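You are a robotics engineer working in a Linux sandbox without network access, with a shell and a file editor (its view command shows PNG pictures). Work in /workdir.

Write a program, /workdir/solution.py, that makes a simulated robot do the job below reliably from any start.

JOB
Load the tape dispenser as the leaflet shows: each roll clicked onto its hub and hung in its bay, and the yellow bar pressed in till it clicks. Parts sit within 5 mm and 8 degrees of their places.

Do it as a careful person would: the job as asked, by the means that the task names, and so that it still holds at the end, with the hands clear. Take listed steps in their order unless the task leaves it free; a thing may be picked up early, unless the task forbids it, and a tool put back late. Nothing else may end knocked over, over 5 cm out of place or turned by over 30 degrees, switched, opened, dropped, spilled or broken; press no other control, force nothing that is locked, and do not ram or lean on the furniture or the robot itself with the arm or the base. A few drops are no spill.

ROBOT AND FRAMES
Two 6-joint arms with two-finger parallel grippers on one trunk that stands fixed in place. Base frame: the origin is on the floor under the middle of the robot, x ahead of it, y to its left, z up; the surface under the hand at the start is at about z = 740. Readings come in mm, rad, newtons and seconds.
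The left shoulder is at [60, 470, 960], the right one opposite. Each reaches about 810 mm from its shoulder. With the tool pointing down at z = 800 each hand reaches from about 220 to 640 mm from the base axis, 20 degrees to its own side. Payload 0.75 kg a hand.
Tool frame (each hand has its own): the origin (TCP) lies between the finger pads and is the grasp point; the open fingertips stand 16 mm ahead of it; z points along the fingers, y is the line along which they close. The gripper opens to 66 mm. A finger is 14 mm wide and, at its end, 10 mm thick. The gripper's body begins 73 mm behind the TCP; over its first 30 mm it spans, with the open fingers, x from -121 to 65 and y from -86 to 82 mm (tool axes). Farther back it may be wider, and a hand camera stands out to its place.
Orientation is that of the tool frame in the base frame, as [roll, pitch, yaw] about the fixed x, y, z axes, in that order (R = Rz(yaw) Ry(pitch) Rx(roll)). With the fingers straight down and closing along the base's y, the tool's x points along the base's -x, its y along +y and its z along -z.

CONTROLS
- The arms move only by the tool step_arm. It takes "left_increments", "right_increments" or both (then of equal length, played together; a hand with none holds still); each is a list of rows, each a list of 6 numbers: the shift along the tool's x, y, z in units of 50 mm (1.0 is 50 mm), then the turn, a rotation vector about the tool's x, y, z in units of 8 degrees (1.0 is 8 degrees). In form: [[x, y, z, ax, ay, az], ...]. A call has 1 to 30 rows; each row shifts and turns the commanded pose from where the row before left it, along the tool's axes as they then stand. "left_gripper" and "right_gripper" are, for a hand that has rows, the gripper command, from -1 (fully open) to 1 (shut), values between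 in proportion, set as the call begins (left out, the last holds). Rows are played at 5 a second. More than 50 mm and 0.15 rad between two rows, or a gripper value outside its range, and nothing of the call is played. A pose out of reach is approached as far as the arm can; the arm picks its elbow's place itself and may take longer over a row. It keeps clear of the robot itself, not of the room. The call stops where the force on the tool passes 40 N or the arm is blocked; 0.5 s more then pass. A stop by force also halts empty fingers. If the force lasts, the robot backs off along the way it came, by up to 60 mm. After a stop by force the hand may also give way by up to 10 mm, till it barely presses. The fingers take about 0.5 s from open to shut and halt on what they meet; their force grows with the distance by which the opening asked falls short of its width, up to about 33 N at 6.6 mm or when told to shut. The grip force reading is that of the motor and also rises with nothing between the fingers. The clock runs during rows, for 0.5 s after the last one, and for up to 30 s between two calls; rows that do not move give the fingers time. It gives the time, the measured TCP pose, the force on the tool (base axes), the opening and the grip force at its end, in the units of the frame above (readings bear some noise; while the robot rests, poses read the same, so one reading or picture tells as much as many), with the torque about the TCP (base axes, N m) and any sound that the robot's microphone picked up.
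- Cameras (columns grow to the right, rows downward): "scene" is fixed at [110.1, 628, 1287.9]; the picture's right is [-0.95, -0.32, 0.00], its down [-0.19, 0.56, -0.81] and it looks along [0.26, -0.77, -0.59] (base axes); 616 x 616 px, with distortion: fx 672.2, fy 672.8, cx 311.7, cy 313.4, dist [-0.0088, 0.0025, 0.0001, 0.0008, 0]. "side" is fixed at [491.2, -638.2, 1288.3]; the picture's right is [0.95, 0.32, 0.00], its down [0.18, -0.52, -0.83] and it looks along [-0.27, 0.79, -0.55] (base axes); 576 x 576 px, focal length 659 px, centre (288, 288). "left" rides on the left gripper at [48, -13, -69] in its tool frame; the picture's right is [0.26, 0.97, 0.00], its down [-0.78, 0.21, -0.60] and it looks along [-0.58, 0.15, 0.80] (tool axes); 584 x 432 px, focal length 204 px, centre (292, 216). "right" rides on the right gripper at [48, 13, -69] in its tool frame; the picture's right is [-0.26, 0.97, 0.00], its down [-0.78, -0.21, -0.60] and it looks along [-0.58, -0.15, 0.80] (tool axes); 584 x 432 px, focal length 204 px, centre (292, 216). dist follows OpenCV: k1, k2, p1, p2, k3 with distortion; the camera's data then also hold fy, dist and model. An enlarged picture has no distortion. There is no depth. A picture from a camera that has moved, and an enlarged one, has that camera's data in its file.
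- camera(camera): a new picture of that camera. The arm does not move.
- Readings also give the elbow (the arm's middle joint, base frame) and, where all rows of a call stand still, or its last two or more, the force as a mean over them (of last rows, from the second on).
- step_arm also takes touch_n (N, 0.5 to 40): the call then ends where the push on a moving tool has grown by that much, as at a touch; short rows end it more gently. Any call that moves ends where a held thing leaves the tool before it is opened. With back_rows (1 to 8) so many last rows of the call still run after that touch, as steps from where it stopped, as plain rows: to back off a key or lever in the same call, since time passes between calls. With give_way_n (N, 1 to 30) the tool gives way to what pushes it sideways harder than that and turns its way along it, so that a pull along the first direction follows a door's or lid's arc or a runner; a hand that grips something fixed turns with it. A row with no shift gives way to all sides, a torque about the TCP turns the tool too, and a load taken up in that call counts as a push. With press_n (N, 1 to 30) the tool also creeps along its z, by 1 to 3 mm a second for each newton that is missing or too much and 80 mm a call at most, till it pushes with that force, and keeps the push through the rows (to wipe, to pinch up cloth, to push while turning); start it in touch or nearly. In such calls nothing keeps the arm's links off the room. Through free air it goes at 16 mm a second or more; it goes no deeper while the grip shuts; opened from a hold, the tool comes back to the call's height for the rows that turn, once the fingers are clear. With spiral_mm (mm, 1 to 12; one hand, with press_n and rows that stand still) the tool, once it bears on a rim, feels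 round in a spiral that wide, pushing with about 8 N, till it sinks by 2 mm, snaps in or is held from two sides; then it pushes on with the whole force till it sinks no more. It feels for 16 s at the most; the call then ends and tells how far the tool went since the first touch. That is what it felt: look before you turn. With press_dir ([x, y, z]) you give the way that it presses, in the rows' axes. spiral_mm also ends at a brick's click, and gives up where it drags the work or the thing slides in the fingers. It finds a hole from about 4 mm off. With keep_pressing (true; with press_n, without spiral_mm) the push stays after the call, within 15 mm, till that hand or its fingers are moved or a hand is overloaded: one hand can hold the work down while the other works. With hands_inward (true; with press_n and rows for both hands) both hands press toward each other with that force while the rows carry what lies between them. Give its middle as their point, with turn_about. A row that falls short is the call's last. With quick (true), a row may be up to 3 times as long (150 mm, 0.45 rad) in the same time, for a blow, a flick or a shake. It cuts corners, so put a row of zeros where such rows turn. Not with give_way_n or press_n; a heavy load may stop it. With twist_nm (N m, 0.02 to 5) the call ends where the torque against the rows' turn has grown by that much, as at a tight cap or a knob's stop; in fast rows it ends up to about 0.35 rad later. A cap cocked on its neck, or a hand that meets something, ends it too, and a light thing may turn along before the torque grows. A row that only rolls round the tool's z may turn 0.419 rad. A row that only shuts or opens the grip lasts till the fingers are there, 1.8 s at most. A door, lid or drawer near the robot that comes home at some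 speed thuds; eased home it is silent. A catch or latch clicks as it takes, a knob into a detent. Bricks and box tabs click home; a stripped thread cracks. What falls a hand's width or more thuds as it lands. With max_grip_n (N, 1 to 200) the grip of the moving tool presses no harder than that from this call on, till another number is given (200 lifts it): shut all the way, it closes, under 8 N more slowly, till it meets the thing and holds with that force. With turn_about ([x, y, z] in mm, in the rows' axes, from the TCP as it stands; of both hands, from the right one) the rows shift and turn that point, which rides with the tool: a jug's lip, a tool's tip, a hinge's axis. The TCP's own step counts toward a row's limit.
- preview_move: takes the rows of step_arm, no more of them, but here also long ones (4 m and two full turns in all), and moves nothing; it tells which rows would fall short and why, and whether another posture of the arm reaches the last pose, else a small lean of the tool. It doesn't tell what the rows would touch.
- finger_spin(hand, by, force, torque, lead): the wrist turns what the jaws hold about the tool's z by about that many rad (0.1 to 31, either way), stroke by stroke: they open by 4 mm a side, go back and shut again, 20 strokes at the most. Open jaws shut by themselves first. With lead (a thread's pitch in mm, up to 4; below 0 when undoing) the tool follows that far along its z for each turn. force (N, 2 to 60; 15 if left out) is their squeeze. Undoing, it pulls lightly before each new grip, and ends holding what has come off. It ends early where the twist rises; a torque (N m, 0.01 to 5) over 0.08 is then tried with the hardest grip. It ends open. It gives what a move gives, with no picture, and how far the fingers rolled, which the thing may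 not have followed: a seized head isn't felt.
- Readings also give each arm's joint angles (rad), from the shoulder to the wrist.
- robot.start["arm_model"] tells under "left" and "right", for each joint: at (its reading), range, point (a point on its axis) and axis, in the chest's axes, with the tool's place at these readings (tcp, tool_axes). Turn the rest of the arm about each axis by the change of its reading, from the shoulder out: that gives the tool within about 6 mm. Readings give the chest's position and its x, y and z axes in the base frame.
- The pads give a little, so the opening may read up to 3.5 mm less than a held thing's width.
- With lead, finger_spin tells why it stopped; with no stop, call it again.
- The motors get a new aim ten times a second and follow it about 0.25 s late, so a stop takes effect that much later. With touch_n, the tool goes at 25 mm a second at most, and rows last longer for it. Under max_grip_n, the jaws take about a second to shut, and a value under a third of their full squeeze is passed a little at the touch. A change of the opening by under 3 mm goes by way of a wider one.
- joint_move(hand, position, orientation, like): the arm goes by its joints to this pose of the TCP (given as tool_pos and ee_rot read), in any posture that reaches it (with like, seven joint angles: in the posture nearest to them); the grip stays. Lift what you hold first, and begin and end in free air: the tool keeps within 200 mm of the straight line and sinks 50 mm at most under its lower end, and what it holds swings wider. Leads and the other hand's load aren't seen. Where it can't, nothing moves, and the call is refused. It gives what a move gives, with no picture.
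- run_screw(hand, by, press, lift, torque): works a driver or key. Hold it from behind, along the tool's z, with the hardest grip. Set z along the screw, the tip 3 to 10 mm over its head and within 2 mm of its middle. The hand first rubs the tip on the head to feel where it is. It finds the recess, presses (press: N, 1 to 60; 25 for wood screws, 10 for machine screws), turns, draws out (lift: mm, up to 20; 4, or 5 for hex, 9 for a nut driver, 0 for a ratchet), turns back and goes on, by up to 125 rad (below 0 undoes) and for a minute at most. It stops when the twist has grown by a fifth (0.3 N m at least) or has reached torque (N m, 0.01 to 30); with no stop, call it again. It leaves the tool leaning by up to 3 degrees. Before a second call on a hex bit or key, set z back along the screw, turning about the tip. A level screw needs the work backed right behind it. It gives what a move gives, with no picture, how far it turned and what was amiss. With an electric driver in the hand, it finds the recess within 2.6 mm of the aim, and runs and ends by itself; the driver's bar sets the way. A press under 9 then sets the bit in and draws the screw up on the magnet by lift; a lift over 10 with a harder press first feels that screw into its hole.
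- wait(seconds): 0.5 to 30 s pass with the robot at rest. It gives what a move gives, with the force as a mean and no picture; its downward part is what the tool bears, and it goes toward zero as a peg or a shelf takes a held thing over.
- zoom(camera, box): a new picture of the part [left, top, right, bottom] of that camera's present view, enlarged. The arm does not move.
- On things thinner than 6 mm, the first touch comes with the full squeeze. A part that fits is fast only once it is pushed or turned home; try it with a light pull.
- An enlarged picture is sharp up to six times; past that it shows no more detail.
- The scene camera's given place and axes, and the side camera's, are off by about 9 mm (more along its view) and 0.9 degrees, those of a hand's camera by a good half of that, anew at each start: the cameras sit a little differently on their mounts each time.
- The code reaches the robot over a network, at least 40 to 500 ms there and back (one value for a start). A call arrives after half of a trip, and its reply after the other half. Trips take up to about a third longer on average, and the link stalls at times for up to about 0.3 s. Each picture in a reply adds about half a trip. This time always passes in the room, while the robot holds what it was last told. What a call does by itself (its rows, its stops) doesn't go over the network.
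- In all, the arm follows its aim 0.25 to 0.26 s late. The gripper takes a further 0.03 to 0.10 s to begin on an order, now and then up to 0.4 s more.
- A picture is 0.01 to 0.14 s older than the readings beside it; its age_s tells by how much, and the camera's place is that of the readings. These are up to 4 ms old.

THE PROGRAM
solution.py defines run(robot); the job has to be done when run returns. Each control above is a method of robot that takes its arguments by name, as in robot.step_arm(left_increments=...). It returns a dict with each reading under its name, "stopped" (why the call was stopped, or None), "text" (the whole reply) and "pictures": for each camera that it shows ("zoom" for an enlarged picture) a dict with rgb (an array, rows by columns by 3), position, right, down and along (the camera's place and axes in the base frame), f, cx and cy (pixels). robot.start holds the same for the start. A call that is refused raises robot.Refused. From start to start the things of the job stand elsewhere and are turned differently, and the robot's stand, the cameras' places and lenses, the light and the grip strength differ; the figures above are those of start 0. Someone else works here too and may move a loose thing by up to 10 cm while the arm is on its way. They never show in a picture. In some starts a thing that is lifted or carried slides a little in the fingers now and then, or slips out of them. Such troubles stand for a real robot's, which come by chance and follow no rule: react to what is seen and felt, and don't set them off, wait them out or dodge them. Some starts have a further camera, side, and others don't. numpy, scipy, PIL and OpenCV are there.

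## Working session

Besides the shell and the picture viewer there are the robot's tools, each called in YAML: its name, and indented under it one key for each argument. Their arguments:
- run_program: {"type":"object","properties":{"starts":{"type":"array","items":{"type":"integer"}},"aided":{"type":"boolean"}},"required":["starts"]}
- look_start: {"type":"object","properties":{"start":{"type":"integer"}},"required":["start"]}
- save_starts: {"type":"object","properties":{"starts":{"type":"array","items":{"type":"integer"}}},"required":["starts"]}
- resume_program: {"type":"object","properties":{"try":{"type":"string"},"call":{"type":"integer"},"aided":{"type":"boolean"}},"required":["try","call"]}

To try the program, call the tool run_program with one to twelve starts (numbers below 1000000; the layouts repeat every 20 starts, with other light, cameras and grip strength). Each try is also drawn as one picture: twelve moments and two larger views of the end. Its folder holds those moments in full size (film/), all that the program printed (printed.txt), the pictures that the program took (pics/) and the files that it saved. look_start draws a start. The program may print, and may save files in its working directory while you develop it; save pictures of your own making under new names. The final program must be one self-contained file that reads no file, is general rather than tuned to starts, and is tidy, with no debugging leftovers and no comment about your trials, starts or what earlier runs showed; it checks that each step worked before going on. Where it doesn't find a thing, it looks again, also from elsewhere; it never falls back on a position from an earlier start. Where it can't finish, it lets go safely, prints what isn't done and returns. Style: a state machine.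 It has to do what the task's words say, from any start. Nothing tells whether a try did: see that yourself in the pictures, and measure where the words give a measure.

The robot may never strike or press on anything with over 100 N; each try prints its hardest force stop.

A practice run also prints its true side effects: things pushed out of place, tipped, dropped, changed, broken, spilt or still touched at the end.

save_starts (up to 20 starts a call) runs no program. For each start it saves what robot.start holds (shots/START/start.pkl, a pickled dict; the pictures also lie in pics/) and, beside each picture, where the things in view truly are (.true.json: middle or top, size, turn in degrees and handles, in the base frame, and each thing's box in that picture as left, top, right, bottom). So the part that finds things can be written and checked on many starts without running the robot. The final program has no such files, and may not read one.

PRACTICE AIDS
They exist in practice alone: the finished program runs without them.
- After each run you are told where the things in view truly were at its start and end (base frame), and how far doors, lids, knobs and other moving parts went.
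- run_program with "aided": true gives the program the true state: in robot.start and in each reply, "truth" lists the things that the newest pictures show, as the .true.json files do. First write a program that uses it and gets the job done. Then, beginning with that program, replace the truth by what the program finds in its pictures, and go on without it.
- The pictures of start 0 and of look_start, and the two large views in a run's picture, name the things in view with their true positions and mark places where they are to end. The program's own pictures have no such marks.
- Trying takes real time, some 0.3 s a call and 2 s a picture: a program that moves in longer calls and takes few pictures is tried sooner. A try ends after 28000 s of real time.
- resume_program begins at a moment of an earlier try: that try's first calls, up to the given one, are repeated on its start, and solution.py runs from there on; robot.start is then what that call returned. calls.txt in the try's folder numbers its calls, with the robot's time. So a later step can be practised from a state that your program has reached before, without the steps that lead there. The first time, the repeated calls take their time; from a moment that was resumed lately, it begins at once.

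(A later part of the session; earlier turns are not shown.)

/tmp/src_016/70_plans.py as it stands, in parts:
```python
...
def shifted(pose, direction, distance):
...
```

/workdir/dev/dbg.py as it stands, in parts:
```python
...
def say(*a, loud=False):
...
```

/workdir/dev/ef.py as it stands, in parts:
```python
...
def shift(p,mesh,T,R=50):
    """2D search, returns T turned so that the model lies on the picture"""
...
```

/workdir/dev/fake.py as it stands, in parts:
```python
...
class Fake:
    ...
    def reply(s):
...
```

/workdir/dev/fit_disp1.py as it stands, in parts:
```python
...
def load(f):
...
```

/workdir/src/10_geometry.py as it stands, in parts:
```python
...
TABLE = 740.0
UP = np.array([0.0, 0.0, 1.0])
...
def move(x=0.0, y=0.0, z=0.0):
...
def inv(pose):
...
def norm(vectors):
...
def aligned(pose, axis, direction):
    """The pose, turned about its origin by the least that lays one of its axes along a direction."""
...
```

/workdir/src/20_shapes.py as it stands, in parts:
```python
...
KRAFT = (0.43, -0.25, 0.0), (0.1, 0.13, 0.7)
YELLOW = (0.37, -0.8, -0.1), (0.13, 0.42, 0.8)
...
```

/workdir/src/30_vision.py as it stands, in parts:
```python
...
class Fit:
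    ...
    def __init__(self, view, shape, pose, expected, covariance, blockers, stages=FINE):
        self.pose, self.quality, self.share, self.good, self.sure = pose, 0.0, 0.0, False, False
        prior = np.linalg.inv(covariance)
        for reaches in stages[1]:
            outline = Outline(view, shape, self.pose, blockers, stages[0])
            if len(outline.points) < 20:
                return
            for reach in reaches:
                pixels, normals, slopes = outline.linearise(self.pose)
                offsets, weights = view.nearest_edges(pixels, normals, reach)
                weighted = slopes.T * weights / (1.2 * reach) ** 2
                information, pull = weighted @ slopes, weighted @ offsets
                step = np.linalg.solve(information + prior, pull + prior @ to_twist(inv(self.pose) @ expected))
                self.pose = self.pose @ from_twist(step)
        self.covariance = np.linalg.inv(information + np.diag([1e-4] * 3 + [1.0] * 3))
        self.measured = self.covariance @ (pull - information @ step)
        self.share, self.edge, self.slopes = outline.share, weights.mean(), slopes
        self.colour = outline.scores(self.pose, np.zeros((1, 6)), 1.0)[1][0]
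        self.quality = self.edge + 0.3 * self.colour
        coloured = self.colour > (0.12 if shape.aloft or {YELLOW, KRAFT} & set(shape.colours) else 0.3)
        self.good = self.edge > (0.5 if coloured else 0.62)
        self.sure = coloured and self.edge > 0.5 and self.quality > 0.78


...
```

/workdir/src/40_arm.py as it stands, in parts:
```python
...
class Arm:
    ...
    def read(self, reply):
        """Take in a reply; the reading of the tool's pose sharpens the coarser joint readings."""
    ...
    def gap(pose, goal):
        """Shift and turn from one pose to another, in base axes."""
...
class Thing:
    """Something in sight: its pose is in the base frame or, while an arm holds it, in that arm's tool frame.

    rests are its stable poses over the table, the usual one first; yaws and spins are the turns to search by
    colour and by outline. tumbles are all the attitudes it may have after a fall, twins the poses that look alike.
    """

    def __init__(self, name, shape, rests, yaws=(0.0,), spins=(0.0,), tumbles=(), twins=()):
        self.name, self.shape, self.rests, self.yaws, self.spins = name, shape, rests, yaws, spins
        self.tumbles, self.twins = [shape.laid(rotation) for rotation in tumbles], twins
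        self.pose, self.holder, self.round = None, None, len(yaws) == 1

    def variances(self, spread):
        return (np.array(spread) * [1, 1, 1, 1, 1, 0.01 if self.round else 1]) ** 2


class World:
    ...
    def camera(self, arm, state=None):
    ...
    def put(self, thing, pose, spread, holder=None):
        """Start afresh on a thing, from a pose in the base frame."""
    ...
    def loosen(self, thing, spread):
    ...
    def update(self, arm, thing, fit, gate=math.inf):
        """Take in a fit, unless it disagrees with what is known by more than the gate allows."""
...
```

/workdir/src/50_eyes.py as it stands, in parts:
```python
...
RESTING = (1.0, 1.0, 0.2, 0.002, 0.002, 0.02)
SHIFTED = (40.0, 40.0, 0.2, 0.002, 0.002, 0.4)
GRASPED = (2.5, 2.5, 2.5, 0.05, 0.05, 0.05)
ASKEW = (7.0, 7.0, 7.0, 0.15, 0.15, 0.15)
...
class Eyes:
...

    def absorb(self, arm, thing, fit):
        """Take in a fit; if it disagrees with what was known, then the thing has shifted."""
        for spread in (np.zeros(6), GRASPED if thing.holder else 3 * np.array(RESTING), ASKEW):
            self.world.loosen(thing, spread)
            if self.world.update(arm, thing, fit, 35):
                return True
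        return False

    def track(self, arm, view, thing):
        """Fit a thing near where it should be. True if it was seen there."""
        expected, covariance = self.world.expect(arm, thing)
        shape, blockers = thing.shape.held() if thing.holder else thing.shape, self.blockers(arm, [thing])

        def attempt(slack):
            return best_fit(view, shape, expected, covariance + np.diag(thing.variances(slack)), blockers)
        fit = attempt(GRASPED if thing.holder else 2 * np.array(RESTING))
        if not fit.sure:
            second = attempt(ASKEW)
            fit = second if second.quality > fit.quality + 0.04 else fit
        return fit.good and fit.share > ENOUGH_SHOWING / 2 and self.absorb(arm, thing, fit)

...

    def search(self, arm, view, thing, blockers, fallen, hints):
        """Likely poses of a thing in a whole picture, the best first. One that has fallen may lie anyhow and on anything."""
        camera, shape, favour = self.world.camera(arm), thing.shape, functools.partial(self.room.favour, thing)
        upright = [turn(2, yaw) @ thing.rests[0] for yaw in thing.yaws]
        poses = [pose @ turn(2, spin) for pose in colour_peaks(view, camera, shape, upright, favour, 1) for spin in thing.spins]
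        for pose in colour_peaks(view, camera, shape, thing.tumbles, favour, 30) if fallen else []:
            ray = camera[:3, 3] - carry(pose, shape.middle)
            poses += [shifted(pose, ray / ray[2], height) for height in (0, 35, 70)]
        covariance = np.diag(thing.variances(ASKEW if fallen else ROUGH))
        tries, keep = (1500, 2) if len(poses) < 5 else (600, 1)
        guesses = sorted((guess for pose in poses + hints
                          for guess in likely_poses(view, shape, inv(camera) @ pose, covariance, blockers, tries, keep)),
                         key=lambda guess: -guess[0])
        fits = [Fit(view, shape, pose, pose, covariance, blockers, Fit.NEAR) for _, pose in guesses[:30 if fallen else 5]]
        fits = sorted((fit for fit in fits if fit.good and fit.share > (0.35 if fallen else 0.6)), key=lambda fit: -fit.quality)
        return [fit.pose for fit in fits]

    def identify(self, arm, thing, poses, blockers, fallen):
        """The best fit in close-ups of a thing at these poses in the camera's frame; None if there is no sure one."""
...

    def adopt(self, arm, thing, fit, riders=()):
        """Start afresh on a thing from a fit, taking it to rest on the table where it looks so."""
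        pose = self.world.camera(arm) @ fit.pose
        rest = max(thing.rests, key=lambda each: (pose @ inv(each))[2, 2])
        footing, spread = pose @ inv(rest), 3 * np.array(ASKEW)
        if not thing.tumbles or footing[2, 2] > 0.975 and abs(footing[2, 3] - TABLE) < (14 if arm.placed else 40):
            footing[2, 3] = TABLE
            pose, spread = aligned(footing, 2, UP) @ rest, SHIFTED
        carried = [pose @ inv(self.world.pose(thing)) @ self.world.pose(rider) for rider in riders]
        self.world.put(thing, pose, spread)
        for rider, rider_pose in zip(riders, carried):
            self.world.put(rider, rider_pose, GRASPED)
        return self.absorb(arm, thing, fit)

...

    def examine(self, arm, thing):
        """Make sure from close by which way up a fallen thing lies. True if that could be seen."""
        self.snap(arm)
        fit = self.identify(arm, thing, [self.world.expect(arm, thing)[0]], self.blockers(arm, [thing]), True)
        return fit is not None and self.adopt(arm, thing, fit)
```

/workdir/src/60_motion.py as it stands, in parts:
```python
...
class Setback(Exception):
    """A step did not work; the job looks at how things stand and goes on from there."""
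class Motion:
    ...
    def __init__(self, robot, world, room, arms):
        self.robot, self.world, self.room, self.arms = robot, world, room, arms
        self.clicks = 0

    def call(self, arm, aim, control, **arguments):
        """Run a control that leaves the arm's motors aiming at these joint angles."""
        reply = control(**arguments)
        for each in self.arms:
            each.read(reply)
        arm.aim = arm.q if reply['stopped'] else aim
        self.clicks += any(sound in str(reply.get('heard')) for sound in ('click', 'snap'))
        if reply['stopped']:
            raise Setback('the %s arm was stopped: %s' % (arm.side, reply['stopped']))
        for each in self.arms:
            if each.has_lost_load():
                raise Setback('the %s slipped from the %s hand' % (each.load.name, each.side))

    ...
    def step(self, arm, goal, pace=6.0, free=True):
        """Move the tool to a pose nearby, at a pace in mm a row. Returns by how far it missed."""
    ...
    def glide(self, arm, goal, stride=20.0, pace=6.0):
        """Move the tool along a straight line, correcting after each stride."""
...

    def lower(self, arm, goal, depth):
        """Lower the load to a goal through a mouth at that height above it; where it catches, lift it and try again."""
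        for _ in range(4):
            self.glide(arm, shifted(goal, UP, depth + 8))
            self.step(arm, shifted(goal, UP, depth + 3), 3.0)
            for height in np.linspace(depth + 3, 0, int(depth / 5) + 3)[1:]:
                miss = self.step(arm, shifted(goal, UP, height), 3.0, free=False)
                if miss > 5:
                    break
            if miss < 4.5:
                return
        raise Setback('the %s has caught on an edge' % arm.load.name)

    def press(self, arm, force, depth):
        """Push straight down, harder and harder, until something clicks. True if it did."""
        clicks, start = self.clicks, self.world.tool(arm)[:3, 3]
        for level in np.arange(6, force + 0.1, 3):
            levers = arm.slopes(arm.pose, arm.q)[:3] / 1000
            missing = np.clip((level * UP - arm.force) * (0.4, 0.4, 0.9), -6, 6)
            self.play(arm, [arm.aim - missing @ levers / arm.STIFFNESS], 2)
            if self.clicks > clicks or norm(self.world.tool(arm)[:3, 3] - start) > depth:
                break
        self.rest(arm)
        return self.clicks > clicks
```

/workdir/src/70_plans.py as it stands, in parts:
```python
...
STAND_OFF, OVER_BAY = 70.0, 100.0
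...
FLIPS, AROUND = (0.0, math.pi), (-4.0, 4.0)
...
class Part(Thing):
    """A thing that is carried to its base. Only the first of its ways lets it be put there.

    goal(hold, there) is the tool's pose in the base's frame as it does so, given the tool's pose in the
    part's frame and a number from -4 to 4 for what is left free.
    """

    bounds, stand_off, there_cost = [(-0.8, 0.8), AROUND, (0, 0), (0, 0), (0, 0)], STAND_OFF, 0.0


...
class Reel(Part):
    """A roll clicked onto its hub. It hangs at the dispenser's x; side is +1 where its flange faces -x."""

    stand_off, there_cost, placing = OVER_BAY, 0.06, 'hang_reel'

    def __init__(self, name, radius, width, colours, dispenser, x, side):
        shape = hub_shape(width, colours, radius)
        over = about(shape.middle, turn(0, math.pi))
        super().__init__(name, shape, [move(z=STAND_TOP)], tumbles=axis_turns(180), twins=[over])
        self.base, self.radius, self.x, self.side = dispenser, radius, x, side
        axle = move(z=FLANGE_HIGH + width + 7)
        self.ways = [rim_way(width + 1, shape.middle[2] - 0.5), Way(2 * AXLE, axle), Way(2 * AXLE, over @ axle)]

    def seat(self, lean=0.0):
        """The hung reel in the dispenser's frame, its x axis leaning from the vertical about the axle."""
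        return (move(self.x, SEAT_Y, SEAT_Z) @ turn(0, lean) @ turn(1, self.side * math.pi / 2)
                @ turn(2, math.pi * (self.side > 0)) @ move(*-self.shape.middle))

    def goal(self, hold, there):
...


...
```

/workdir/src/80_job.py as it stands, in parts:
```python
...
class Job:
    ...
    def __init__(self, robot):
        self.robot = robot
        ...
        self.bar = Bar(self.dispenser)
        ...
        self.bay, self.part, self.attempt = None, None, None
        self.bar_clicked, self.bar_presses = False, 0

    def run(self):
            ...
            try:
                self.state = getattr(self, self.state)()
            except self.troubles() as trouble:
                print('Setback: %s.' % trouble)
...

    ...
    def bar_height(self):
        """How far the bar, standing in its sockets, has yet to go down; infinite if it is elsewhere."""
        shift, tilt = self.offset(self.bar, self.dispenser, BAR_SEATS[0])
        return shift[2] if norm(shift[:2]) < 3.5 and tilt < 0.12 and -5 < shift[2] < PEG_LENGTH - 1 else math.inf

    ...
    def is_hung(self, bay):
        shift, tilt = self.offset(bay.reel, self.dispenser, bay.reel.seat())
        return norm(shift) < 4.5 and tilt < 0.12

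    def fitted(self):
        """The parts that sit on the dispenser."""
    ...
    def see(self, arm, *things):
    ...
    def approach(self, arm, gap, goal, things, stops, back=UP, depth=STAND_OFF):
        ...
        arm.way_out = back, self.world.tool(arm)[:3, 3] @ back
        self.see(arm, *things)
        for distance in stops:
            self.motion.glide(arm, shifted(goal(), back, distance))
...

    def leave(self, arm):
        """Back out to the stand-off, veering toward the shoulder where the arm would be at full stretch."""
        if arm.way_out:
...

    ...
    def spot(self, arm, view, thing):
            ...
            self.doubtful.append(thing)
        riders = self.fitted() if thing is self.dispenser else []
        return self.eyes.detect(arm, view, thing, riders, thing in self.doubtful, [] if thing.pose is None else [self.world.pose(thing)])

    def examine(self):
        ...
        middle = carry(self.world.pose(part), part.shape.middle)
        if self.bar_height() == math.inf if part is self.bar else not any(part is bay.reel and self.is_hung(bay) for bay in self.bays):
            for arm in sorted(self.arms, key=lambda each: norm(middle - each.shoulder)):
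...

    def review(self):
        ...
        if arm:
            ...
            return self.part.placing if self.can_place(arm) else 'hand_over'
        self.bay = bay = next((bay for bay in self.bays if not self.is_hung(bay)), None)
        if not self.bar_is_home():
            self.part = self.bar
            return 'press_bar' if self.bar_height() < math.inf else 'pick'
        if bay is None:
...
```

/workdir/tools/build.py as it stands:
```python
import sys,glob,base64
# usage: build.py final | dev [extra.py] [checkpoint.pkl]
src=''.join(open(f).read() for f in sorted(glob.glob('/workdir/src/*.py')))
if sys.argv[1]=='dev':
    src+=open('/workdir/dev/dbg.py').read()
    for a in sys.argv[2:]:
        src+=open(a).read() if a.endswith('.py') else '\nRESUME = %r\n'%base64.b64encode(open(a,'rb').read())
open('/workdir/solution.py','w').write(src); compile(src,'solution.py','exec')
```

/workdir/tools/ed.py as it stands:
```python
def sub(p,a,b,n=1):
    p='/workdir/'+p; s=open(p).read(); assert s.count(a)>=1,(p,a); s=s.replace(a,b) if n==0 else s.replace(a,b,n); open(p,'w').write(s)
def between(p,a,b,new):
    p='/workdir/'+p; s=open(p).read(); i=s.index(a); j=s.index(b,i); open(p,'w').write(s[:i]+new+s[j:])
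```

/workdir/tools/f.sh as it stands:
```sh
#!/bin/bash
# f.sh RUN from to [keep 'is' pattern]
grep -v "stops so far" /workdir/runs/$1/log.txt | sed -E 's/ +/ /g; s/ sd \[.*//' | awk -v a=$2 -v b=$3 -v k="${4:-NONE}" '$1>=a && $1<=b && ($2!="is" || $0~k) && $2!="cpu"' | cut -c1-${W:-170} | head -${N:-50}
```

```bash
cd /workdir; N=100 W=140 tools/f.sh 022_start15 426 520 'reel|disp'; grep -E "track" runs/022_start*/log.txt | awk '{for(i=1;i<=NF;i++) if($i ~ /^c-?[0-9]/){c=substr($i,2)+0; if(c<0.3) print}}' | sed -E 's/ +/ /g; s/ sd \[.*//' | cut -c1-150
```

```text
426 track l kraft reel True e0.75 c0.61 sh1.00 [ 1.5 -1.8 2.1 -1.5 -0.9 -0. ]
426 plan 0.96 [0.5]
426 STATE hang_reel
428 travel r 2 calls [0.24, -0.23, 1.76, 0.0, 1.62, 0.24] miss [ -1.4 -24.8 1.4 -0.5 -5.2 -2.5] tool [ 332.2 -397.3 1088.3]
428 plan 0.95 [0.65]
431 travel l 3 calls [-0.66, 0.64, 0.94, 0.08, 1.43, -0.6] miss [-0.1 6.8 -5.5 -2.1 3.1 3.1] tool [506.8 139.8 963. ]
432 track l dispenser True e0.73 c0.55 sh0.30 [ 1.1 -0.4 -1. 0.5 -0. 0. ]
432 track l kraft reel True e0.72 c0.68 sh1.00 [ 0.3 0.1 -0.2 0.3 0.2 -0. ]
433 step l [ -2.1 0.2 -19.6] miss [ 1. -0.1 -2.1 0.1 0.3 0.1] F [ 7.3 -4.4 0.8] 37.9
434 track l dispenser True e0.74 c0.54 sh0.30 [ 0.2 0.3 -0.1 0.1 0.2 0. ]
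434 track l kraft reel True e0.74 c0.69 sh1.00 [ 0.3 -0. 0.1 -0. 0.1 -0. ]
435 step l [-0.9 -0.4 -1.9] miss [ 0. 0.1 -3.9 -0. 0.3 0.1] F [ 8.3 -6.8 -0.4] 37.9
436 step l [-0. -0.1 -1.1] miss [-1.6 0.5 -4.5 0.3 0.3 -0.1] F [ 0.2 0. -1.6] 37.9
437 step l [ 1.6 -0.5 -0.1] miss [-0.8 0.1 0.3 0.1 0.1 -0.1] F [-5.4 4.6 -3.5] 37.9
438 step l [ 0.8 -0.1 -4.9] miss [ 0.8 0.3 -0.2 -0. 0.1 0. ] F [ 1. -1.5 2.3] 37.9
439 step l [-0.8 -0.3 -4.4] miss [ 0.9 -0. 1.3 -0.2 -0. 0.1] F [ 5.5 -3.9 2.7] 37.9
440 step l [-0.9 0. -6. ] miss [ 0.8 -0.1 5.8 -0.2 -0.3 0. ] F [0.5 0.2 9. ] 37.9
441 step l [-0.8 0.1 17.9] miss [-0.2 0.4 -5.3 0.1 0.2 0.3] F [-0.2 0.9 -5.1] 37.9
442 step l [ 0.2 -0.4 0.3] miss [-0.3 0.3 0.2 0. 0.2 -0. ] F [-1.2 0.4 -2.1] 37.9
443 step l [ 0.3 -0.3 -4.8] miss [ 0.9 -0.5 4. -0.2 -0.3 0.1] F [ 2.9 -3.3 1.1] 37.9
444 step l [-0.9 0.5 -8.6] miss [ 0.7 -0.7 -0.4 -0.1 -0.1 -0.1] F [ 1.5 -1.3 1.1] 37.9
445 step l [-0.7 0.7 -4.3] miss [ 0.6 -0.7 1.7 -0.2 -0.2 0.1] F [ 4.7 -3.8 1.2] 37.9
446 step l [-0.6 0.7 -6.4] miss [ 1. -0.6 5.8 -0.2 -0.3 0. ] F [-0.4 -0.8 9.1] 37.9
447 step l [-1. 0.6 17.8] miss [-1.2 0.6 -2.2 0. 0.2 0.1] F [-0.6 -0.1 -5.8] 37.9
448 step l [ 1.2 -0.6 -2.8] miss [-0.4 0.2 -0.8 -0.2 -0.1 -0.2] F [ 1.2 -1.6 2.2] 37.9
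449 step l [ 0.4 -0.2 -3.8] miss [ 0. 0.7 -1.9 0.3 0.2 0. ] F [-6.7 4.7 -2.3] 37.9
450 step l [-0. -0.7 -2.8] miss [ 0.8 -0.6 1.7 -0.2 -0. 0.2] F [ 4.9 -3.5 0.1] 37.9
451 step l [-0.8 0.6 -6.4] miss [ 1.4 -1. 5.2 -0.2 -0.3 -0.3] F [-0.4 -0.2 0.3] 37.9
452 step l [-1.4 1. 13.8] miss [ 0.9 0. -0.3 0. -0.1 -0. ] F [-0.4 0.5 -5.1] 37.9
453 step l [-0.9 -0. -4.7] miss [ 1.9 -0.7 4.8 -0.3 -0.4 0.3] F [ 2.6 -2.5 0.8] 37.9
454 step l [-1.9 0.7 -9.5] miss [-0.6 -0.2 -3.6 0. 0.4 -0.1] F [ 2.7 -3.6 1.5] 37.9
455 step l [ 0.6 0.2 -1.1] miss [-0.1 0.6 -2.3 0.2 0.2 0.1] F [ 5.6 -6.3 -0.3] 37.9
456 step l [ 0.1 -0.6 -2.4] miss [ 0.9 -0.1 2.6 -0. -0.1 0.1] F [ 3.9 -3.3 0.4] 37.9
457 step l [-0.9 0.1 -7.2] miss [ 1.3 -0.5 5.7 -0.2 -0.3 -0. ] F [ 4.7 -3.5 7.5] 37.9
457 SETBACK hang_reel the kraft reel has caught on an edge
457 is dispenser None [495.2 172.1 785.1] [ -0. -0. -92.9] truth ([494.0, 172.0, 785.0], -93.0, 0)
457 is white reel None [514.5 206.7 811.2] [94.5 78.4 1.4] truth ([513.0, 207.0, 812.0], 177.0, 90)
457 is kraft reel left [513.2 140.5 869.2] [ 90.3 55.8 177.3] truth ([511.0, 139.0, 870.0], -4.0, 91)
457 STATE recover
458 grip r 23.3 -> 23.1
459 step l [ 0. 0. 13.5] miss [ 0.4 -0.9 0.7 0. 0.3 0.3] F [-0.3 0.2 -4.2] 37.9
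460 step l [-0.4 0.9 12.8] miss [-0.2 0.4 0.8 -0.1 -0.2 -0. ] F [ 1.9 -1.6 -4.3] 37.9
461 step l [ 0.2 -0.4 12.7] miss [-0.2 0.7 -2.3 0. -0. 0.1] F [-4.2 2.9 -4.3] 37.9
461 is dispenser None [495.2 172.1 785.1] [ -0. -0. -92.9] truth ([494.0, 172.0, 785.0], -93.0, 0)
461 is white reel None [514.5 206.7 811.2] [94.5 78.4 1.4] truth ([513.0, 207.0, 812.0], 177.0, 90)
461 is kraft reel left [513.1 141.1 907.4] [ 90.4 55.9 177.5] truth ([511.0, 139.0, 908.0], -4.0, 91)
461 STATE survey
464 travel l 3 calls [-0.24, -0.23, 1.76, -0.0, 1.62, -0.24] miss [ 2.7 -22.8 -2. 0.4 7.4 3.6] tool [ 341.6 403.4 1088. ]
466 travel r 2 calls [0.98, 0.51, 0.94, -0.07, 1.25, 0.97] miss [ 3. 1.5 -0.1 3. 0.2 -4.8] tool [ 393.1 2.6 1049.7]
468 track r dispenser True e0.76 c0.71 sh0.75 [-2. 0.7 -0.5 -0.1 0.2 -0.1]
469 track r white reel True e0.70 c0.54 sh0.53 [ 0.6 -0.3 0.2 -0.2 -0.3 0. ]
470 track r bar True e0.85 c0.55 sh1.00 [ 0.7 -0.5 -1. 0.8 -0.9 -0.2]
470 is dispenser None [495.2 172.1 785.1] [ -0. -0. -92.9] truth ([494.0, 172.0, 785.0], -93.0, 0)
470 is white reel None [514.5 206.7 811.1] [94.1 78.4 1.1] truth ([513.0, 207.0, 812.0], 177.0, 90)
470 is kraft reel left [ 338.3 404.3 1034. ] [ 89.7 47.6 -179.5] truth ([333.0, 401.0, 1033.0], 0.0, 90)
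471 track l kraft reel True e0.70 c0.63 sh1.00 [ 0.4 -0.1 -0.1 0.3 0.3 -0. ]
471 plan 0.96 [0.48]
471 STATE hang_reel
473 travel r 2 calls [0.24, -0.23, 1.76, 0.0, 1.62, 0.24] miss [ 2.6 -5.4 -2.2 -2.2 -1.8 1. ] tool [ 335.6 -396.5 1083.9]
473 plan 0.96 [0.48]
476 travel l 3 calls [-0.66, 0.68, 0.86, 0.07, 1.5, -0.59] miss [-0.4 4.4 -8.9 -0.1 2.5 -2.8] tool [509.6 139.3 966.1]
477 track l dispenser True e0.74 c0.51 sh0.32 [ 0.5 -0.2 -1.3 0.3 0.3 -0. ]
477 track l kraft reel True e0.74 c0.69 sh1.00 [ 0.1 0.3 -0. -0.1 0.1 -0. ]
478 step l [ -0.8 0.1 -11. ] miss [ 0.8 0.4 -0.7 0.1 0.1 0.1] F [ 6.5 -4.9 1.2] 37.9
479 step l [ -1.6 -0.3 -10.3] miss [ 0.2 0.6 -2. 0.1 0.2 0.2] F [ 7.9 -5.8 0.4] 37.9
480 track l dispenser True e0.72 c0.50 sh0.30 [ 0.2 0.3 0.2 0.1 -0.1 -0. ]
480 track l kraft reel True e0.74 c0.69 sh1.00 [ 0. 0.4 -0.1 0.1 0.1 -0. ]
481 step l [-0.1 -0.5 -1.9] miss [-1.4 -0.1 -4.9 0.4 0.2 -0.2] F [ 9.2 -7.5 0.3] 37.9
482 step l [ 1.4 0.1 -0.1] miss [-0. -0.8 -2.1 -0. -0.1 -0.1] F [ 6.4 -5.1 0.8] 37.9
483 step l [ 0. 0.8 -2.6] miss [ 0.8 0. 0.6 -0.1 -0.2 -0. ] F [ 4.5 -3.6 2.1] 37.9
484 step l [-0.8 -0. -5.3] miss [ 0.6 -0. -0.3 -0. 0. -0. ] F [0.1 0.3 1. ] 37.9
485 step l [-0.6 0. -4.4] miss [ 0.1 -0.1 0.9 0.1 -0. 0. ] F [ 5. -3.4 0.5] 37.9
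486 step l [-0.1 0.1 -5.6] miss [ 0.5 -0.2 2.1 -0.2 -0. -0. ] F [ 4.1 -2.3 0.2] 37.9
487 step l [-0.5 0.2 -6.7] miss [0.4 0.3 0.6 0. 0.3 0. ] F [ 0.8 -0.7 1.7] 37.9
488 step l [-0.4 -0.3 -5.3] miss [0.5 0.6 0.5 0. 0. 0. ] F [ 4.9 -3.8 0.2] 37.9
489 step l [-0.5 -0.6 -5.2] miss [ 0.5 0.2 2.3 -0.1 -0.1 0. ] F [ 4.7 -2.5 0.8] 37.9
490 step l [-0.5 -0.2 -7. ] miss [-0.8 1. -1.6 0.2 0.4 -0. ] F [-3.3 2.2 -0.7] 37.9
491 step l [ 0.8 -1. -3. ] miss [-0.3 0.2 2.8 -0. 0.2 -0. ] F [0.5 0.3 0. ] 37.9
492 step l [ 0.3 -0.2 -7.5] miss [ 0.3 -0. 1.2 -0.1 0.2 -0. ] F [ 0.6 -0.5 1.1] 37.9
493 step l [-0.3 0. -5.9] miss [ 0.5 0.2 1.7 -0.1 -0.1 -0. ] F [ 4. -3.5 1.7] 37.9
494 step l [-0.5 -0.2 -6.3] miss [ 0.1 0.8 -1.3 0.2 0.2 -0. ] F [-1.9 2.2 -0.3] 37.9
495 step l [-0.1 -0.8 -3.3] miss [ 0.5 -0.1 2.6 -0. -0. 0.1] F [ 2.7 -2.6 0.6] 37.9
496 step l [-0.5 0.1 -7.2] miss [ 0.7 -0.2 1.2 -0.1 -0.1 0.1] F [ 0.6 -1.2 1.8] 37.9
497 step l [-0.7 0.2 -5.9] miss [ 1. 0.1 1.1 -0.1 -0.1 0.1] F [ 1.2 -1.3 1.2] 37.9
498 press [509.4 140.6 864.7] F [-2.1 2. 6.2]
499 press [509.3 140.6 864.9] F [-3.7 2.5 -1. ]
500 grip l 50.9 -> 50.2
501 step l [ 0. 0. 19.9] miss [ 0.7 -0.9 -1.5 0.1 0.3 -0.1] F [ 0. 0.1 -3.5] 50.2
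502 step l [-0.7 0.9 21.4] miss [ 0.2 0.1 0.8 0.2 0.1 -0.4] F [ 0.5 -0.2 -3.5] 50.2
503 step l [-0.2 -0.1 19.1] miss [-0.7 -0.3 0.9 -0.2 0.2 -0.1] F [-0.9 0.1 -3.3] 50.2
504 step l [ 0.7 0.3 18.9] miss [-1.2 0.5 -0.7 -0.2 0.1 0. ] F [-0.9 0.8 -3.8] 50.2
505 step l [ 1.2 -0.5 20.5] miss [0. 0.4 1.7 0.1 0.1 0. ] F [-9. 8.1 -2.9] 50.2
506 track l dispenser True e0.75 c0.40 sh0.51 [-0.2 -0.3 0.2 -0.1 -0.1 -0.1]
506 track l kraft reel True e0.74 c0.54 sh0.98 [-0.3 0.7 -0.5 0.4 0.2 0. ]
506 is dispenser None [495.2 172.1 785.1] [ -0. -0. -92.9] truth ([494.0, 172.0, 785.0], -93.0, 0)
506 is white reel None [514.5 206.7 811.1] [94.1 78.4 1.1] truth ([513.0, 207.0, 812.0], 177.0, 90)
506 is kraft reel None [511.6 141.3 811.6] [ 90.6 53.1 177.4] truth ([510.0, 140.0, 812.0], -3.0, 90)
506 STATE finish
506 is dispenser None [495.2 172.1 785.1] [ -0. -0. -92.9] truth ([494.0, 172.0, 785.0], -93.0, 0)
506 is white reel None [514.5 206.7 811.1] [94.1 78.4 1.1] truth ([513.0, 207.0, 812.0], 177.0, 90)
runs/022_start15/log.txt:261 track l kraft roll True e0.62 c-0.01 sh0.85 [-5.2 -5.8 2.9 28.6 -0.3 -0. ]
runs/022_start15/log.txt:283 track r kraft roll False e0.15 c0.01 sh0.97 [ 2.6 -13.7 23.4 19.3 0.4 -0. ]
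runs/022_start15/log.txt:348 track l kraft roll True e0.79 c0.19 sh0.66 [-2. 0.4 1.1 0.1 0. 0. ]
runs/022_start15/log.txt:354 track l kraft roll True e0.79 c0.19 sh0.66 [ 0. 0.1 0.1 0.1 0.1 -0. ]
runs/022_start15/log.txt:357 track l kraft roll True e0.80 c0.19 sh0.67 [ 1.1 -0.1 -0.4 -0.1 -1.8 -0. ]
runs/022_start3/log.txt:298 track l dispenser True e0.77 c0.05 sh0.21 [-2.1 0.4 -3.7 3. 0.5 -0.1]
```

```bash
cd /workdir; N=100 W=140 tools/f.sh 022_start15 300 309 'bar'; cat runs/022_start17/printed.txt | tail -30 | cut -c1-300; python tools/m.py /tmp/a.png 2 1 runs/022_start17/ov/078.jpg runs/022_start17/ov/090.jpg
```

```text
300 step l [ 2.8 1.6 -21. ] miss [ 0.2 1.3 -0.7 0. 0.1 0. ] F [ 0.4 -1.1 2.5] 36.0
301 track l bar True e0.84 c0.48 sh1.00 [ 0.2 -0.5 -0.4 -0.1 -0.2 0. ]
302 step l [ 0.1 -0.7 -12.8] miss [ 0.2 1. 0.5 -0. -0. 0.2] F [ 2.2 -0.3 2.5] 36.0
303 step l [ -0.1 -1.7 -13.3] miss [ 0.7 0.6 -1. -0. 0.1 0.1] F [0.3 0.8 2.2] 36.0
304 grip l 0 -> 16.8
305 ! step_arm None ['heard: pop']
305 step l [ 0. 0. 17.5] miss [ 0.8 -0.4 -1.2 -0.1 -0. 0.1] F [-0.4 1.1 -4.1] 16.8
306 step l [-0.8 0.4 18.7] miss [ 0.3 -0.2 0.5 -0.2 -0.2 0.1] F [-0.5 0. -3.8] 16.8
307 step l [-0.3 0.2 17. ] miss [ 0.2 0.2 0.3 -0.1 -0.1 0. ] F [-0.5 0.7 -4.2] 16.8
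308 step l [-0.2 -0.2 17.2] miss [ 0.2 -0.2 -0.3 -0.1 -0.1 0. ] F [ 0. 0.6 -4.3] 16.8
308 is bar left [428.8 174. 874.4] [-0.2 0.5 87.1] truth ([430.0, 175.0, 876.0], -93.0, 0)
309 track l bar True e0.80 c0.36 sh0.77 [-0.6 -0. 0.8 -0.1 -0.8 -0.3]
309 plan 0.90 [-0.07]
309 STATE set_bar
309 plan 0.90 [-0.33]
Setback: the right arm was stopped: stopped (right hand): the held thing left the tool; the commanded pose is now the measured one.
The dispenser is loaded.
```

View /tmp/a.png

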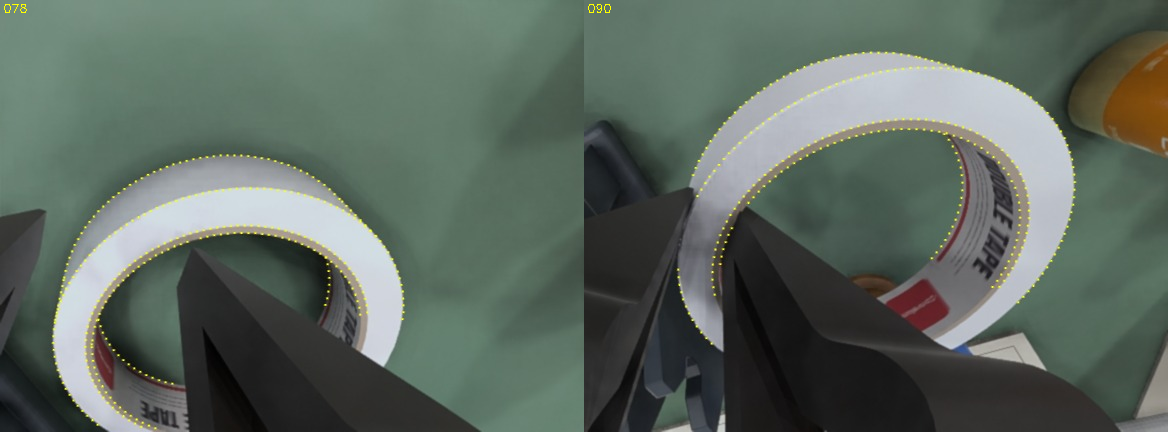

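```bash
cd /workdir; cp -r src src_v2; cat > /tmp/e1.py <<'EOF'
exec(open('/workdir/tools/ed.py').read())
# colour needed for big shifts
sub('src/30_vision.py', """        self.pose, self.quality, self.share, self.good, self.sure = pose, 0.0, 0.0, False, False
""", """        self.pose, self.quality, self.share = pose, 0.0, 0.0
        self.coloured = self.good = self.sure = False
""")
sub('src/30_vision.py', """        coloured = self.colour > (0.12 if shape.aloft or {YELLOW, KRAFT} & set(shape.colours) else 0.3)
        self.good = self.edge > (0.5 if coloured else 0.62)
        self.sure = coloured and self.edge > 0.5 and self.quality > 0.78
""", """        self.coloured = self.colour > (0.12 if shape.aloft or {YELLOW, KRAFT} & set(shape.colours) else 0.3)
        self.good = self.edge > (0.5 if self.coloured else 0.62)
        self.sure = self.coloured and self.edge > 0.5 and self.quality > 0.78
""")
sub('src/50_eyes.py', "fit = second if second.quality > fit.quality + 0.04 else fit", "fit = second if second.coloured and second.quality > fit.quality + 0.04 else fit")
# riders
sub('src/40_arm.py', """    colour and by outline. tumbles are all the attitudes it may have after a fall, twins the poses that look alike.
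""", """    colour and by outline. tumbles are all the attitudes it may have after a fall, twins the poses that look alike.
    riders are the things that sit on it and go where it goes.
""")
sub('src/40_arm.py', "self.pose, self.holder, self.round = None, None, len(yaws) == 1", "self.pose, self.holder, self.riders, self.round = None, None, [], len(yaws) == 1")
between('src/50_eyes.py', "    def absorb(", "    def track(", '''    def absorb(self, arm, thing, fit, fresh=None):
        """Take in a fit, starting from a fresh pose and spread if given. If it disagrees, then the thing has shifted."""
        world = self.world
        seats = [inv(world.pose(thing)) @ world.pose(rider) for rider in thing.riders]
        if fresh:
            world.put(thing, *fresh)
        for spread in (np.zeros(6), GRASPED if thing.holder else 3 * np.array(RESTING), ASKEW):
            world.loosen(thing, spread)
            taken = world.update(arm, thing, fit, 35)
            if taken:
                break
        for rider, seat in zip(thing.riders, seats):
            world.put(rider, world.pose(thing) @ seat, GRASPED)
        return taken

''')
between('src/50_eyes.py', "    def adopt(", "    def examine(", '''    def adopt(self, arm, thing, fit):
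        """Start afresh on a thing from a fit, taking it to rest on the table where it looks so."""
        pose = self.world.camera(arm) @ fit.pose
        rest = max(thing.rests, key=lambda each: (pose @ inv(each))[2, 2])
        footing, spread = pose @ inv(rest), 3 * np.array(ASKEW)
        if not thing.tumbles or footing[2, 2] > 0.975 and abs(footing[2, 3] - TABLE) < (14 if arm.placed else 40):
            footing[2, 3] = TABLE
            pose, spread = aligned(footing, 2, UP) @ rest, SHIFTED
        return self.absorb(arm, thing, fit, (pose, spread))

    def detect(self, arm, view, thing, fallen):
        """Search a whole picture for a thing and make sure in a close-up. True if it was found."""
        blockers = self.blockers(arm, [thing, *thing.riders])
        fit = self.identify(arm, thing, self.search(arm, view, thing, blockers, fallen)[:3], blockers, fallen)
        return fit is not None and self.adopt(arm, thing, fit)

''')
sub('src/50_eyes.py', "def search(self, arm, view, thing, blockers, fallen, hints):", "def search(self, arm, view, thing, blockers, fallen):")
sub('src/50_eyes.py', """        guesses = sorted((guess for pose in poses + hints
""", """        poses += [] if thing.pose is None else [self.world.pose(thing)]
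        guesses = sorted((guess for pose in poses
""")
between('src/80_job.py', "        riders = self.fitted() if thing", "\n    def examine(", """        return self.eyes.detect(arm, view, thing, thing in self.doubtful)
""")
sub('src/80_job.py', """            try:
                self.state = getattr""", """            self.dispenser.riders = self.fitted()
            try:
                self.state = getattr""")
sub('src/80_job.py', "if self.bar_height() == math.inf if part is self.bar else not any(part is bay.reel and self.is_hung(bay) for bay in self.bays):", "if part not in self.fitted():")
# tolerances
sub('src/80_job.py', "norm(shift[:2]) < 3.5 and tilt < 0.12", "norm(shift[:2]) < 6 and tilt < 0.12")
sub('src/80_job.py', "return norm(shift) < 4.5 and tilt < 0.12", "return abs(shift[0]) < 4.5 and norm(shift) < 7 and tilt < 0.12")
sub('src/80_job.py', "return 'press_bar' if self.bar_height() < math.inf else 'pick'", "return 'press_bar' if self.bar_height() < math.inf and self.bar_presses < 4 else 'pick'")
# pops
sub('src/60_motion.py', "        self.clicks = 0\n", "        self.clicks, self.popped = 0, False\n")
sub('src/60_motion.py', """        self.clicks += any(sound in str(reply.get('heard')) for sound in ('click', 'snap'))
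""", """        heard = str(reply.get('heard'))
        self.clicks += 'click' in heard or 'snap' in heard
        self.popped |= 'pop' in heard
""")
sub('src/80_job.py', """        self.bay = bay = next((bay for bay in self.bays if not self.is_hung(bay)), None)
""", """        if self.motion.popped:
            self.motion.popped, self.bar_clicked, self.bar_presses = False, False, 0
        self.bay = bay = next((bay for bay in self.bays if not self.is_hung(bay)), None)
""")
sub('src/80_job.py', """        self.bar_clicked, self.bar_presses = False, 0
        arm, goal = self.bring""", """        self.motion.popped, self.bar_clicked, self.bar_presses = False, False, 0
        arm, goal = self.bring""")
# nudges
between('src/60_motion.py', "    def lower(", "    def press(", '''    def lower(self, arm, goal, depth):
        """Lower the load to a goal through a mouth at that height above it; where it catches, try a little to the side."""
        for nudge in arm.load.nudges:
            end = move(*self.world.pose(arm.load)[:3, :3] @ nudge) @ goal
            self.glide(arm, shifted(end, UP, depth + 8))
            self.step(arm, shifted(end, UP, depth + 3), 3.0)
            for height in np.linspace(depth + 3, 0, int(depth / 5) + 3)[1:]:
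                miss = self.step(arm, shifted(end, UP, height), 3.0, free=False)
                if miss > 5:
                    break
            if miss < 4.5:
                return
        raise Setback('the %s has caught on an edge' % arm.load.name)

''')
sub('src/70_plans.py', """    part's frame and a number from -4 to 4 for what is left free.
    \"\"\"

    bounds, stand_off, there_cost = [(-0.8, 0.8), AROUND, (0, 0), (0, 0), (0, 0)], STAND_OFF, 0.0
""", """    part's frame and a number from -4 to 4 for what is left free. nudges are the shifts to try where it catches.
    \"\"\"

    bounds, stand_off, there_cost = [(-0.8, 0.8), AROUND, (0, 0), (0, 0), (0, 0)], STAND_OFF, 0.0
    nudges = [(0, 0, 0), (0, 0, 0), (1.3, 1.3, 0), (-1.3, -1.3, 0), (1.3, -1.3, 0), (-1.3, 1.3, 0)]
""")
sub('src/70_plans.py', """    stand_off, there_cost, placing = OVER_BAY, 0.06, 'hang_reel'
""", """    stand_off, there_cost, placing = OVER_BAY, 0.06, 'hang_reel'
    nudges = [(0, 0, along) for along in (0, 1.5, -1.5, 3, -3)]
""")
# approach after a shift
between('src/80_job.py', "        self.see(arm, *things)\n        for distance in stops:", "\n    def leave(", '''        for distance in (depth, *stops):
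            if distance < depth:
                self.motion.glide(arm, shifted(goal(), back, distance))
            before = goal()
            self.see(arm, *things)
            if norm(arm.gap(before, goal()) * (1, 1, 1, 60, 60, 60)) > 6 + distance / 7:
                self.attempt = None
                raise Setback('the %s has been moved' % things[0].name)
''')
EOF
python /tmp/e1.py; grep -n "riders\|hints" src/*.py dev/*.py | cut -c1-160; cat dev/fake.py
```

```text
src/40_arm.py:112:    riders are the things that sit on it and go where it goes.
src/40_arm.py:118:        self.pose, self.holder, self.riders, self.round = None, None, [], len(yaws) == 1
src/50_eyes.py:66:        seats = [inv(world.pose(thing)) @ world.pose(rider) for rider in thing.riders]
src/50_eyes.py:74:        for rider, seat in zip(thing.riders, seats):
src/50_eyes.py:146:        blockers = self.blockers(arm, [thing, *thing.riders])
src/80_job.py:35:            self.dispenser.riders = self.fitted()
exec(open('/workdir/dev/load.py').read())
import traceback
class Fake:
    class Refused(Exception): pass
    def __init__(s,d):
        s.start=d; s.arms={h:Arm(h,d) for h in('left','right')}; s.op={'left':65.8,'right':65.8}; s.width={'left':0,'right':0}; s.n=0
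        for a in s.arms.values(): a.aim=a.q+a.droop
    def reply(s):
        r=dict(stopped=None,text='',heard=None); s.n+=1
        for h,a in s.arms.items():
            q=a.aim-a.droop; T=a.pose(q)
            r.update({h+'_joint angles':np.insert(q*a.signs,2,0),h+'_tool_pos':T[:3,3],h+'_ee_rot':to_angles(T),h+'_opening':s.op[h],h+'_force':[0,0,0]})
        return r
    def wait(s,seconds): return s.reply()
    def joint_move(s,hand,position,orientation,like):
        a=s.arms[hand]; a.aim=np.delete(like,2)*a.signs; return s.reply()
    def step_arm(s,**k):
        for h,a in s.arms.items():
            rows=k.get(h+'_increments',[]); assert len(rows)<=30
            for r in rows:
                assert norm(r[:3])<=1 and norm(r[3:])<=1.07,r
                o=a.solve(a.pose(a.aim)@from_twist(np.array(r)*np.repeat([50,math.radians(8)],3)))
                if o: a.aim=min(o,key=lambda q:np.abs(q-a.aim).sum())
            if h+'_gripper' in k: g=k[h+'_gripper']; s.op[h]=s.width[h] if g>=1 else 33*(1-g)
        return s.reply()
Arm.PLAY=np.full(6,1e-5)
def make(s,jig=None):
    d=pickle.load(open(f'/workdir/shots/{s}/start.pkl','rb')); f=Fake(d); j=Job(f); tr=truth(s)
    for t in j.things:
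        if t.name in NAMES:
            x=tr[NAMES[t.name]]; T=move(*x['centre'][:2],x['foot_top_z'][0])@turn(2,math.radians(x['yaw']))
            if jig and t.name in jig: T=move(*jig[t.name][:2])@T@turn(2,jig[t.name][2])
            j.world.put(t,T,RESTING)
    j.room.mark_out([b.hub for b in j.bays])
    j.eyes.look=lambda arm,things,*a,**k:[]
    for a in j.arms: j.eyes.view(a,d['pictures'][a.side])
    j.inspected=True
    def push(thing,*a,old=j.push):
        r=old(thing,*a); j.world.put(thing,j.world.pose(thing.base)@move(z=FLANGE_HIGH),RESTING); return r
    j.push=push
    def press(arm,force,depth): j.motion.clicks+=1; return True
    j.motion.press=press
    old=j.grasp
    def grasp(arm,gap,way,*a,**k): f.width[arm.side]=way.width; return old(arm,gap,way,*a,**k)
    j.grasp=grasp
    return j
```

```bash
cd /workdir; cat > /tmp/e2.py <<'EOF'
exec(open('/workdir/tools/ed.py').read())
sub('src/80_job.py', """                self.attempt = None
                raise Setback('the %s has been moved'""", """                raise Setback('the %s has been moved'""")
EOF
python /tmp/e2.py; cat > dev/x23.py <<'EOF'

class Stop(Exception): pass
def upgrade(job):
    for t in job.things + [job.eyes.fingers]: t.riders = []
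    job.motion.popped = False
def patch(job):
    upgrade(job); job.motion.popped = True; job.state = 'review'
    def pick(): raise Stop()
    job.pick = pick
EOF
python tools/build.py dev dev/x23.py runs/022_start17/ck/128_pick.pkl
```

```text
(no output)
```

resume_program:
  try: "022_start17"
  call: 128
  aided: true

```text
start 17: the program ran to its end; ended at 258 s after 0 calls; force stops 0; side effects: none; picture: runs/023_start17/film.png
truly, at the start (base frame, mm): tape dispenser middle [424.0, 110.0, 785.0], turned -90.0 degrees; narrow hub middle [515.0, 250.0, 793.0], turned -90.0 degrees; wide hub middle [515.0, -30.0, 799.0], turned -90.0 degrees; double-sided tape roll middle [382.0, 269.0, 752.0], turned 37.0 degrees; kraft tape roll middle [382.0, -51.0, 758.0], turned -144.0 degrees; tape rest bar middle [544.0, 120.0, 753.0], turned -83.0 degrees; kraft snack box lid lip middle [345.0, -222.0, 744.0], turned to 12.0 degrees (shut 90.0, open 0.0); kraft snack box left lid corner flap middle [254.0, -222.0, 743.0], turned to -0.0 degrees (shut 90.0, open 0.0); kraft snack box right lid corner flap middle [436.0, -222.0, 743.0], turned to -0.0 degrees (shut 90.0, open 0.0); kraft snack box left lid tongue middle [253.0, -258.0, 744.0], turned to -0.0 degrees (shut 36.0, open 0.0); kraft snack box right lid tongue middle [437.0, -258.0, 744.0], turned to -0.0 degrees (shut 36.0, open 0.0); kraft snack box lid middle [345.0, -295.0, 740.0], turned to -0.0 degrees (shut 90.0, open 0.0); kraft snack box left lid skirt middle [256.0, -296.0, 743.0], turned to 12.0 degrees (shut 90.0, open 0.0); kraft snack box right lid skirt middle [434.0, -296.0, 743.0], turned to 12.0 degrees (shut 90.0, open 0.0); strawberry drink middle [362.0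, 379.0, 782.0], turned -20.0 degrees; mango drink middle [432.0, 379.0, 782.0], turned -20.0 degrees
truly, at the end (base frame, mm): tape dispenser middle [424.0, 110.0, 785.0], turned -90.0 degrees; narrow hub middle [515.0, 249.0, 793.0], turned -90.0 degrees; wide hub middle [515.0, -30.0, 799.0], turned -90.0 degrees; double-sided tape roll middle [515.0, 249.0, 795.0], turned 48.0 degrees; kraft tape roll middle [382.0, -51.0, 758.0], turned -144.0 degrees; tape rest bar middle [360.0, 110.0, 808.0], turned -90.0 degrees; leaflet middle [683.0, 134.0, 873.0], turned -90.0 degrees; mango drink middle [432.0, 379.0, 782.0], turned -20.0 degrees; mango drink middle [502.0, 447.0, 782.0], turned 15.0 degrees; strawberry drink middle [362.0, 379.0, 782.0], turned -20.0 degrees; strawberry drink middle [432.0, 447.0, 782.0], turned -55.0 degrees; mango drink middle [362.0, 447.0, 782.0], turned -90.0 degrees; strawberry drink middle [502.0, 515.0, 782.0], turned 15.0 degrees; mango drink middle [432.0, 515.0, 782.0], turned -55.0 degrees; kraft snack box back wall middle [345.0, -386.0, 740.0], turned to -0.0 degrees (shut 90.0, open 0.0); strawberry drink middle [362.0, 515.0, 782.0], turned -90.0 degrees
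truly, parts that move: kraft snack box lid lip turns from 90 (shut) to 0 (open) degrees: 12 at the start, 12 to 12 on the way, 12 at the end; kraft snack box left lid corner flap turns from 90 (shut) to 0 (open) degrees: -0 at the start, -0 to -0 on the way, -0 at the end; kraft snack box right lid corner flap turns from 90 (shut) to 0 (open) degrees: -0 at the start, -0 to -0 on the way, -0 at the end; kraft snack box left lid tongue turns from 36 (shut) to 0 (open) degrees: -0 at the start, -0 to -0 on the way, -0 at the end; kraft snack box right lid tongue turns from 36 (shut) to 0 (open) degrees: -0 at the start, -0 to -0 on the way, -0 at the end; kraft snack box lid turns from 90 (shut) to 0 (open) degrees: -0 at the start, -0 to -0 on the way, -0 at the end; kraft snack box left lid skirt turns from 90 (shut) to 0 (open) degrees: 12 at the start, 12 to 12 on the way, 12 at the end; kraft snack box right lid skirt turns from 90 (shut) to 0 (open) degrees: 12 at the start, 12 to 12 on the way, 12 at the end
128 Traceback (most recent call last):
  File "solution.py", line 2003, in run
    patch(job); job.run()
                ~~~~~~~^^
  File "solution.py", line 1451, in run
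    self.state = getattr(self, self.state)()
                 ~~~~~~~~~~~~~~~~~~~~~~~~~^^
  File "solution.py", line 1903, in <lambda>
    setattr(cls, name, lambda self, *a, **k: f(old, self, *a, **k))
                                             ~^^^^^^^^^^^^^^^^^^^^
  File "solution.py", line 1981, in _
    checkpoint(s); t = time.process_time(); say('STATE', name, loud=LOUD)
    ~~~~~~~~~~^^^
  File "solution.py", line 1967, in checkpoint
    b = io.BytesIO(); Pk(b).dump((PROXY.n, job)); os.makedirs('ck', exist_ok=True)
                      ~~~~~~~~~~^^^^^^^^^^^^^^^^
AttributeError: Can't get local object 'patch.<locals>.pick'
```

```bash
cd /workdir; cat >> dev/dbg.py <<'EOF'
class Stop(Exception): pass
def upgrade(job):
    for t in job.things + [job.eyes.fingers]: t.riders = getattr(t, 'riders', [])
    job.motion.popped = getattr(job.motion, 'popped', False)
def stop_at(*names):
    for name in names:
        setattr(Job, name, lambda s: say('STOP'))
EOF
cat > dev/x23.py <<'EOF'

def patch(job):
    upgrade(job); job.motion.popped = True; job.state = 'review'; stop_at('pick')
EOF
python tools/build.py dev dev/x23.py runs/022_start17/ck/128_pick.pkl
```

```text
(no output)
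```

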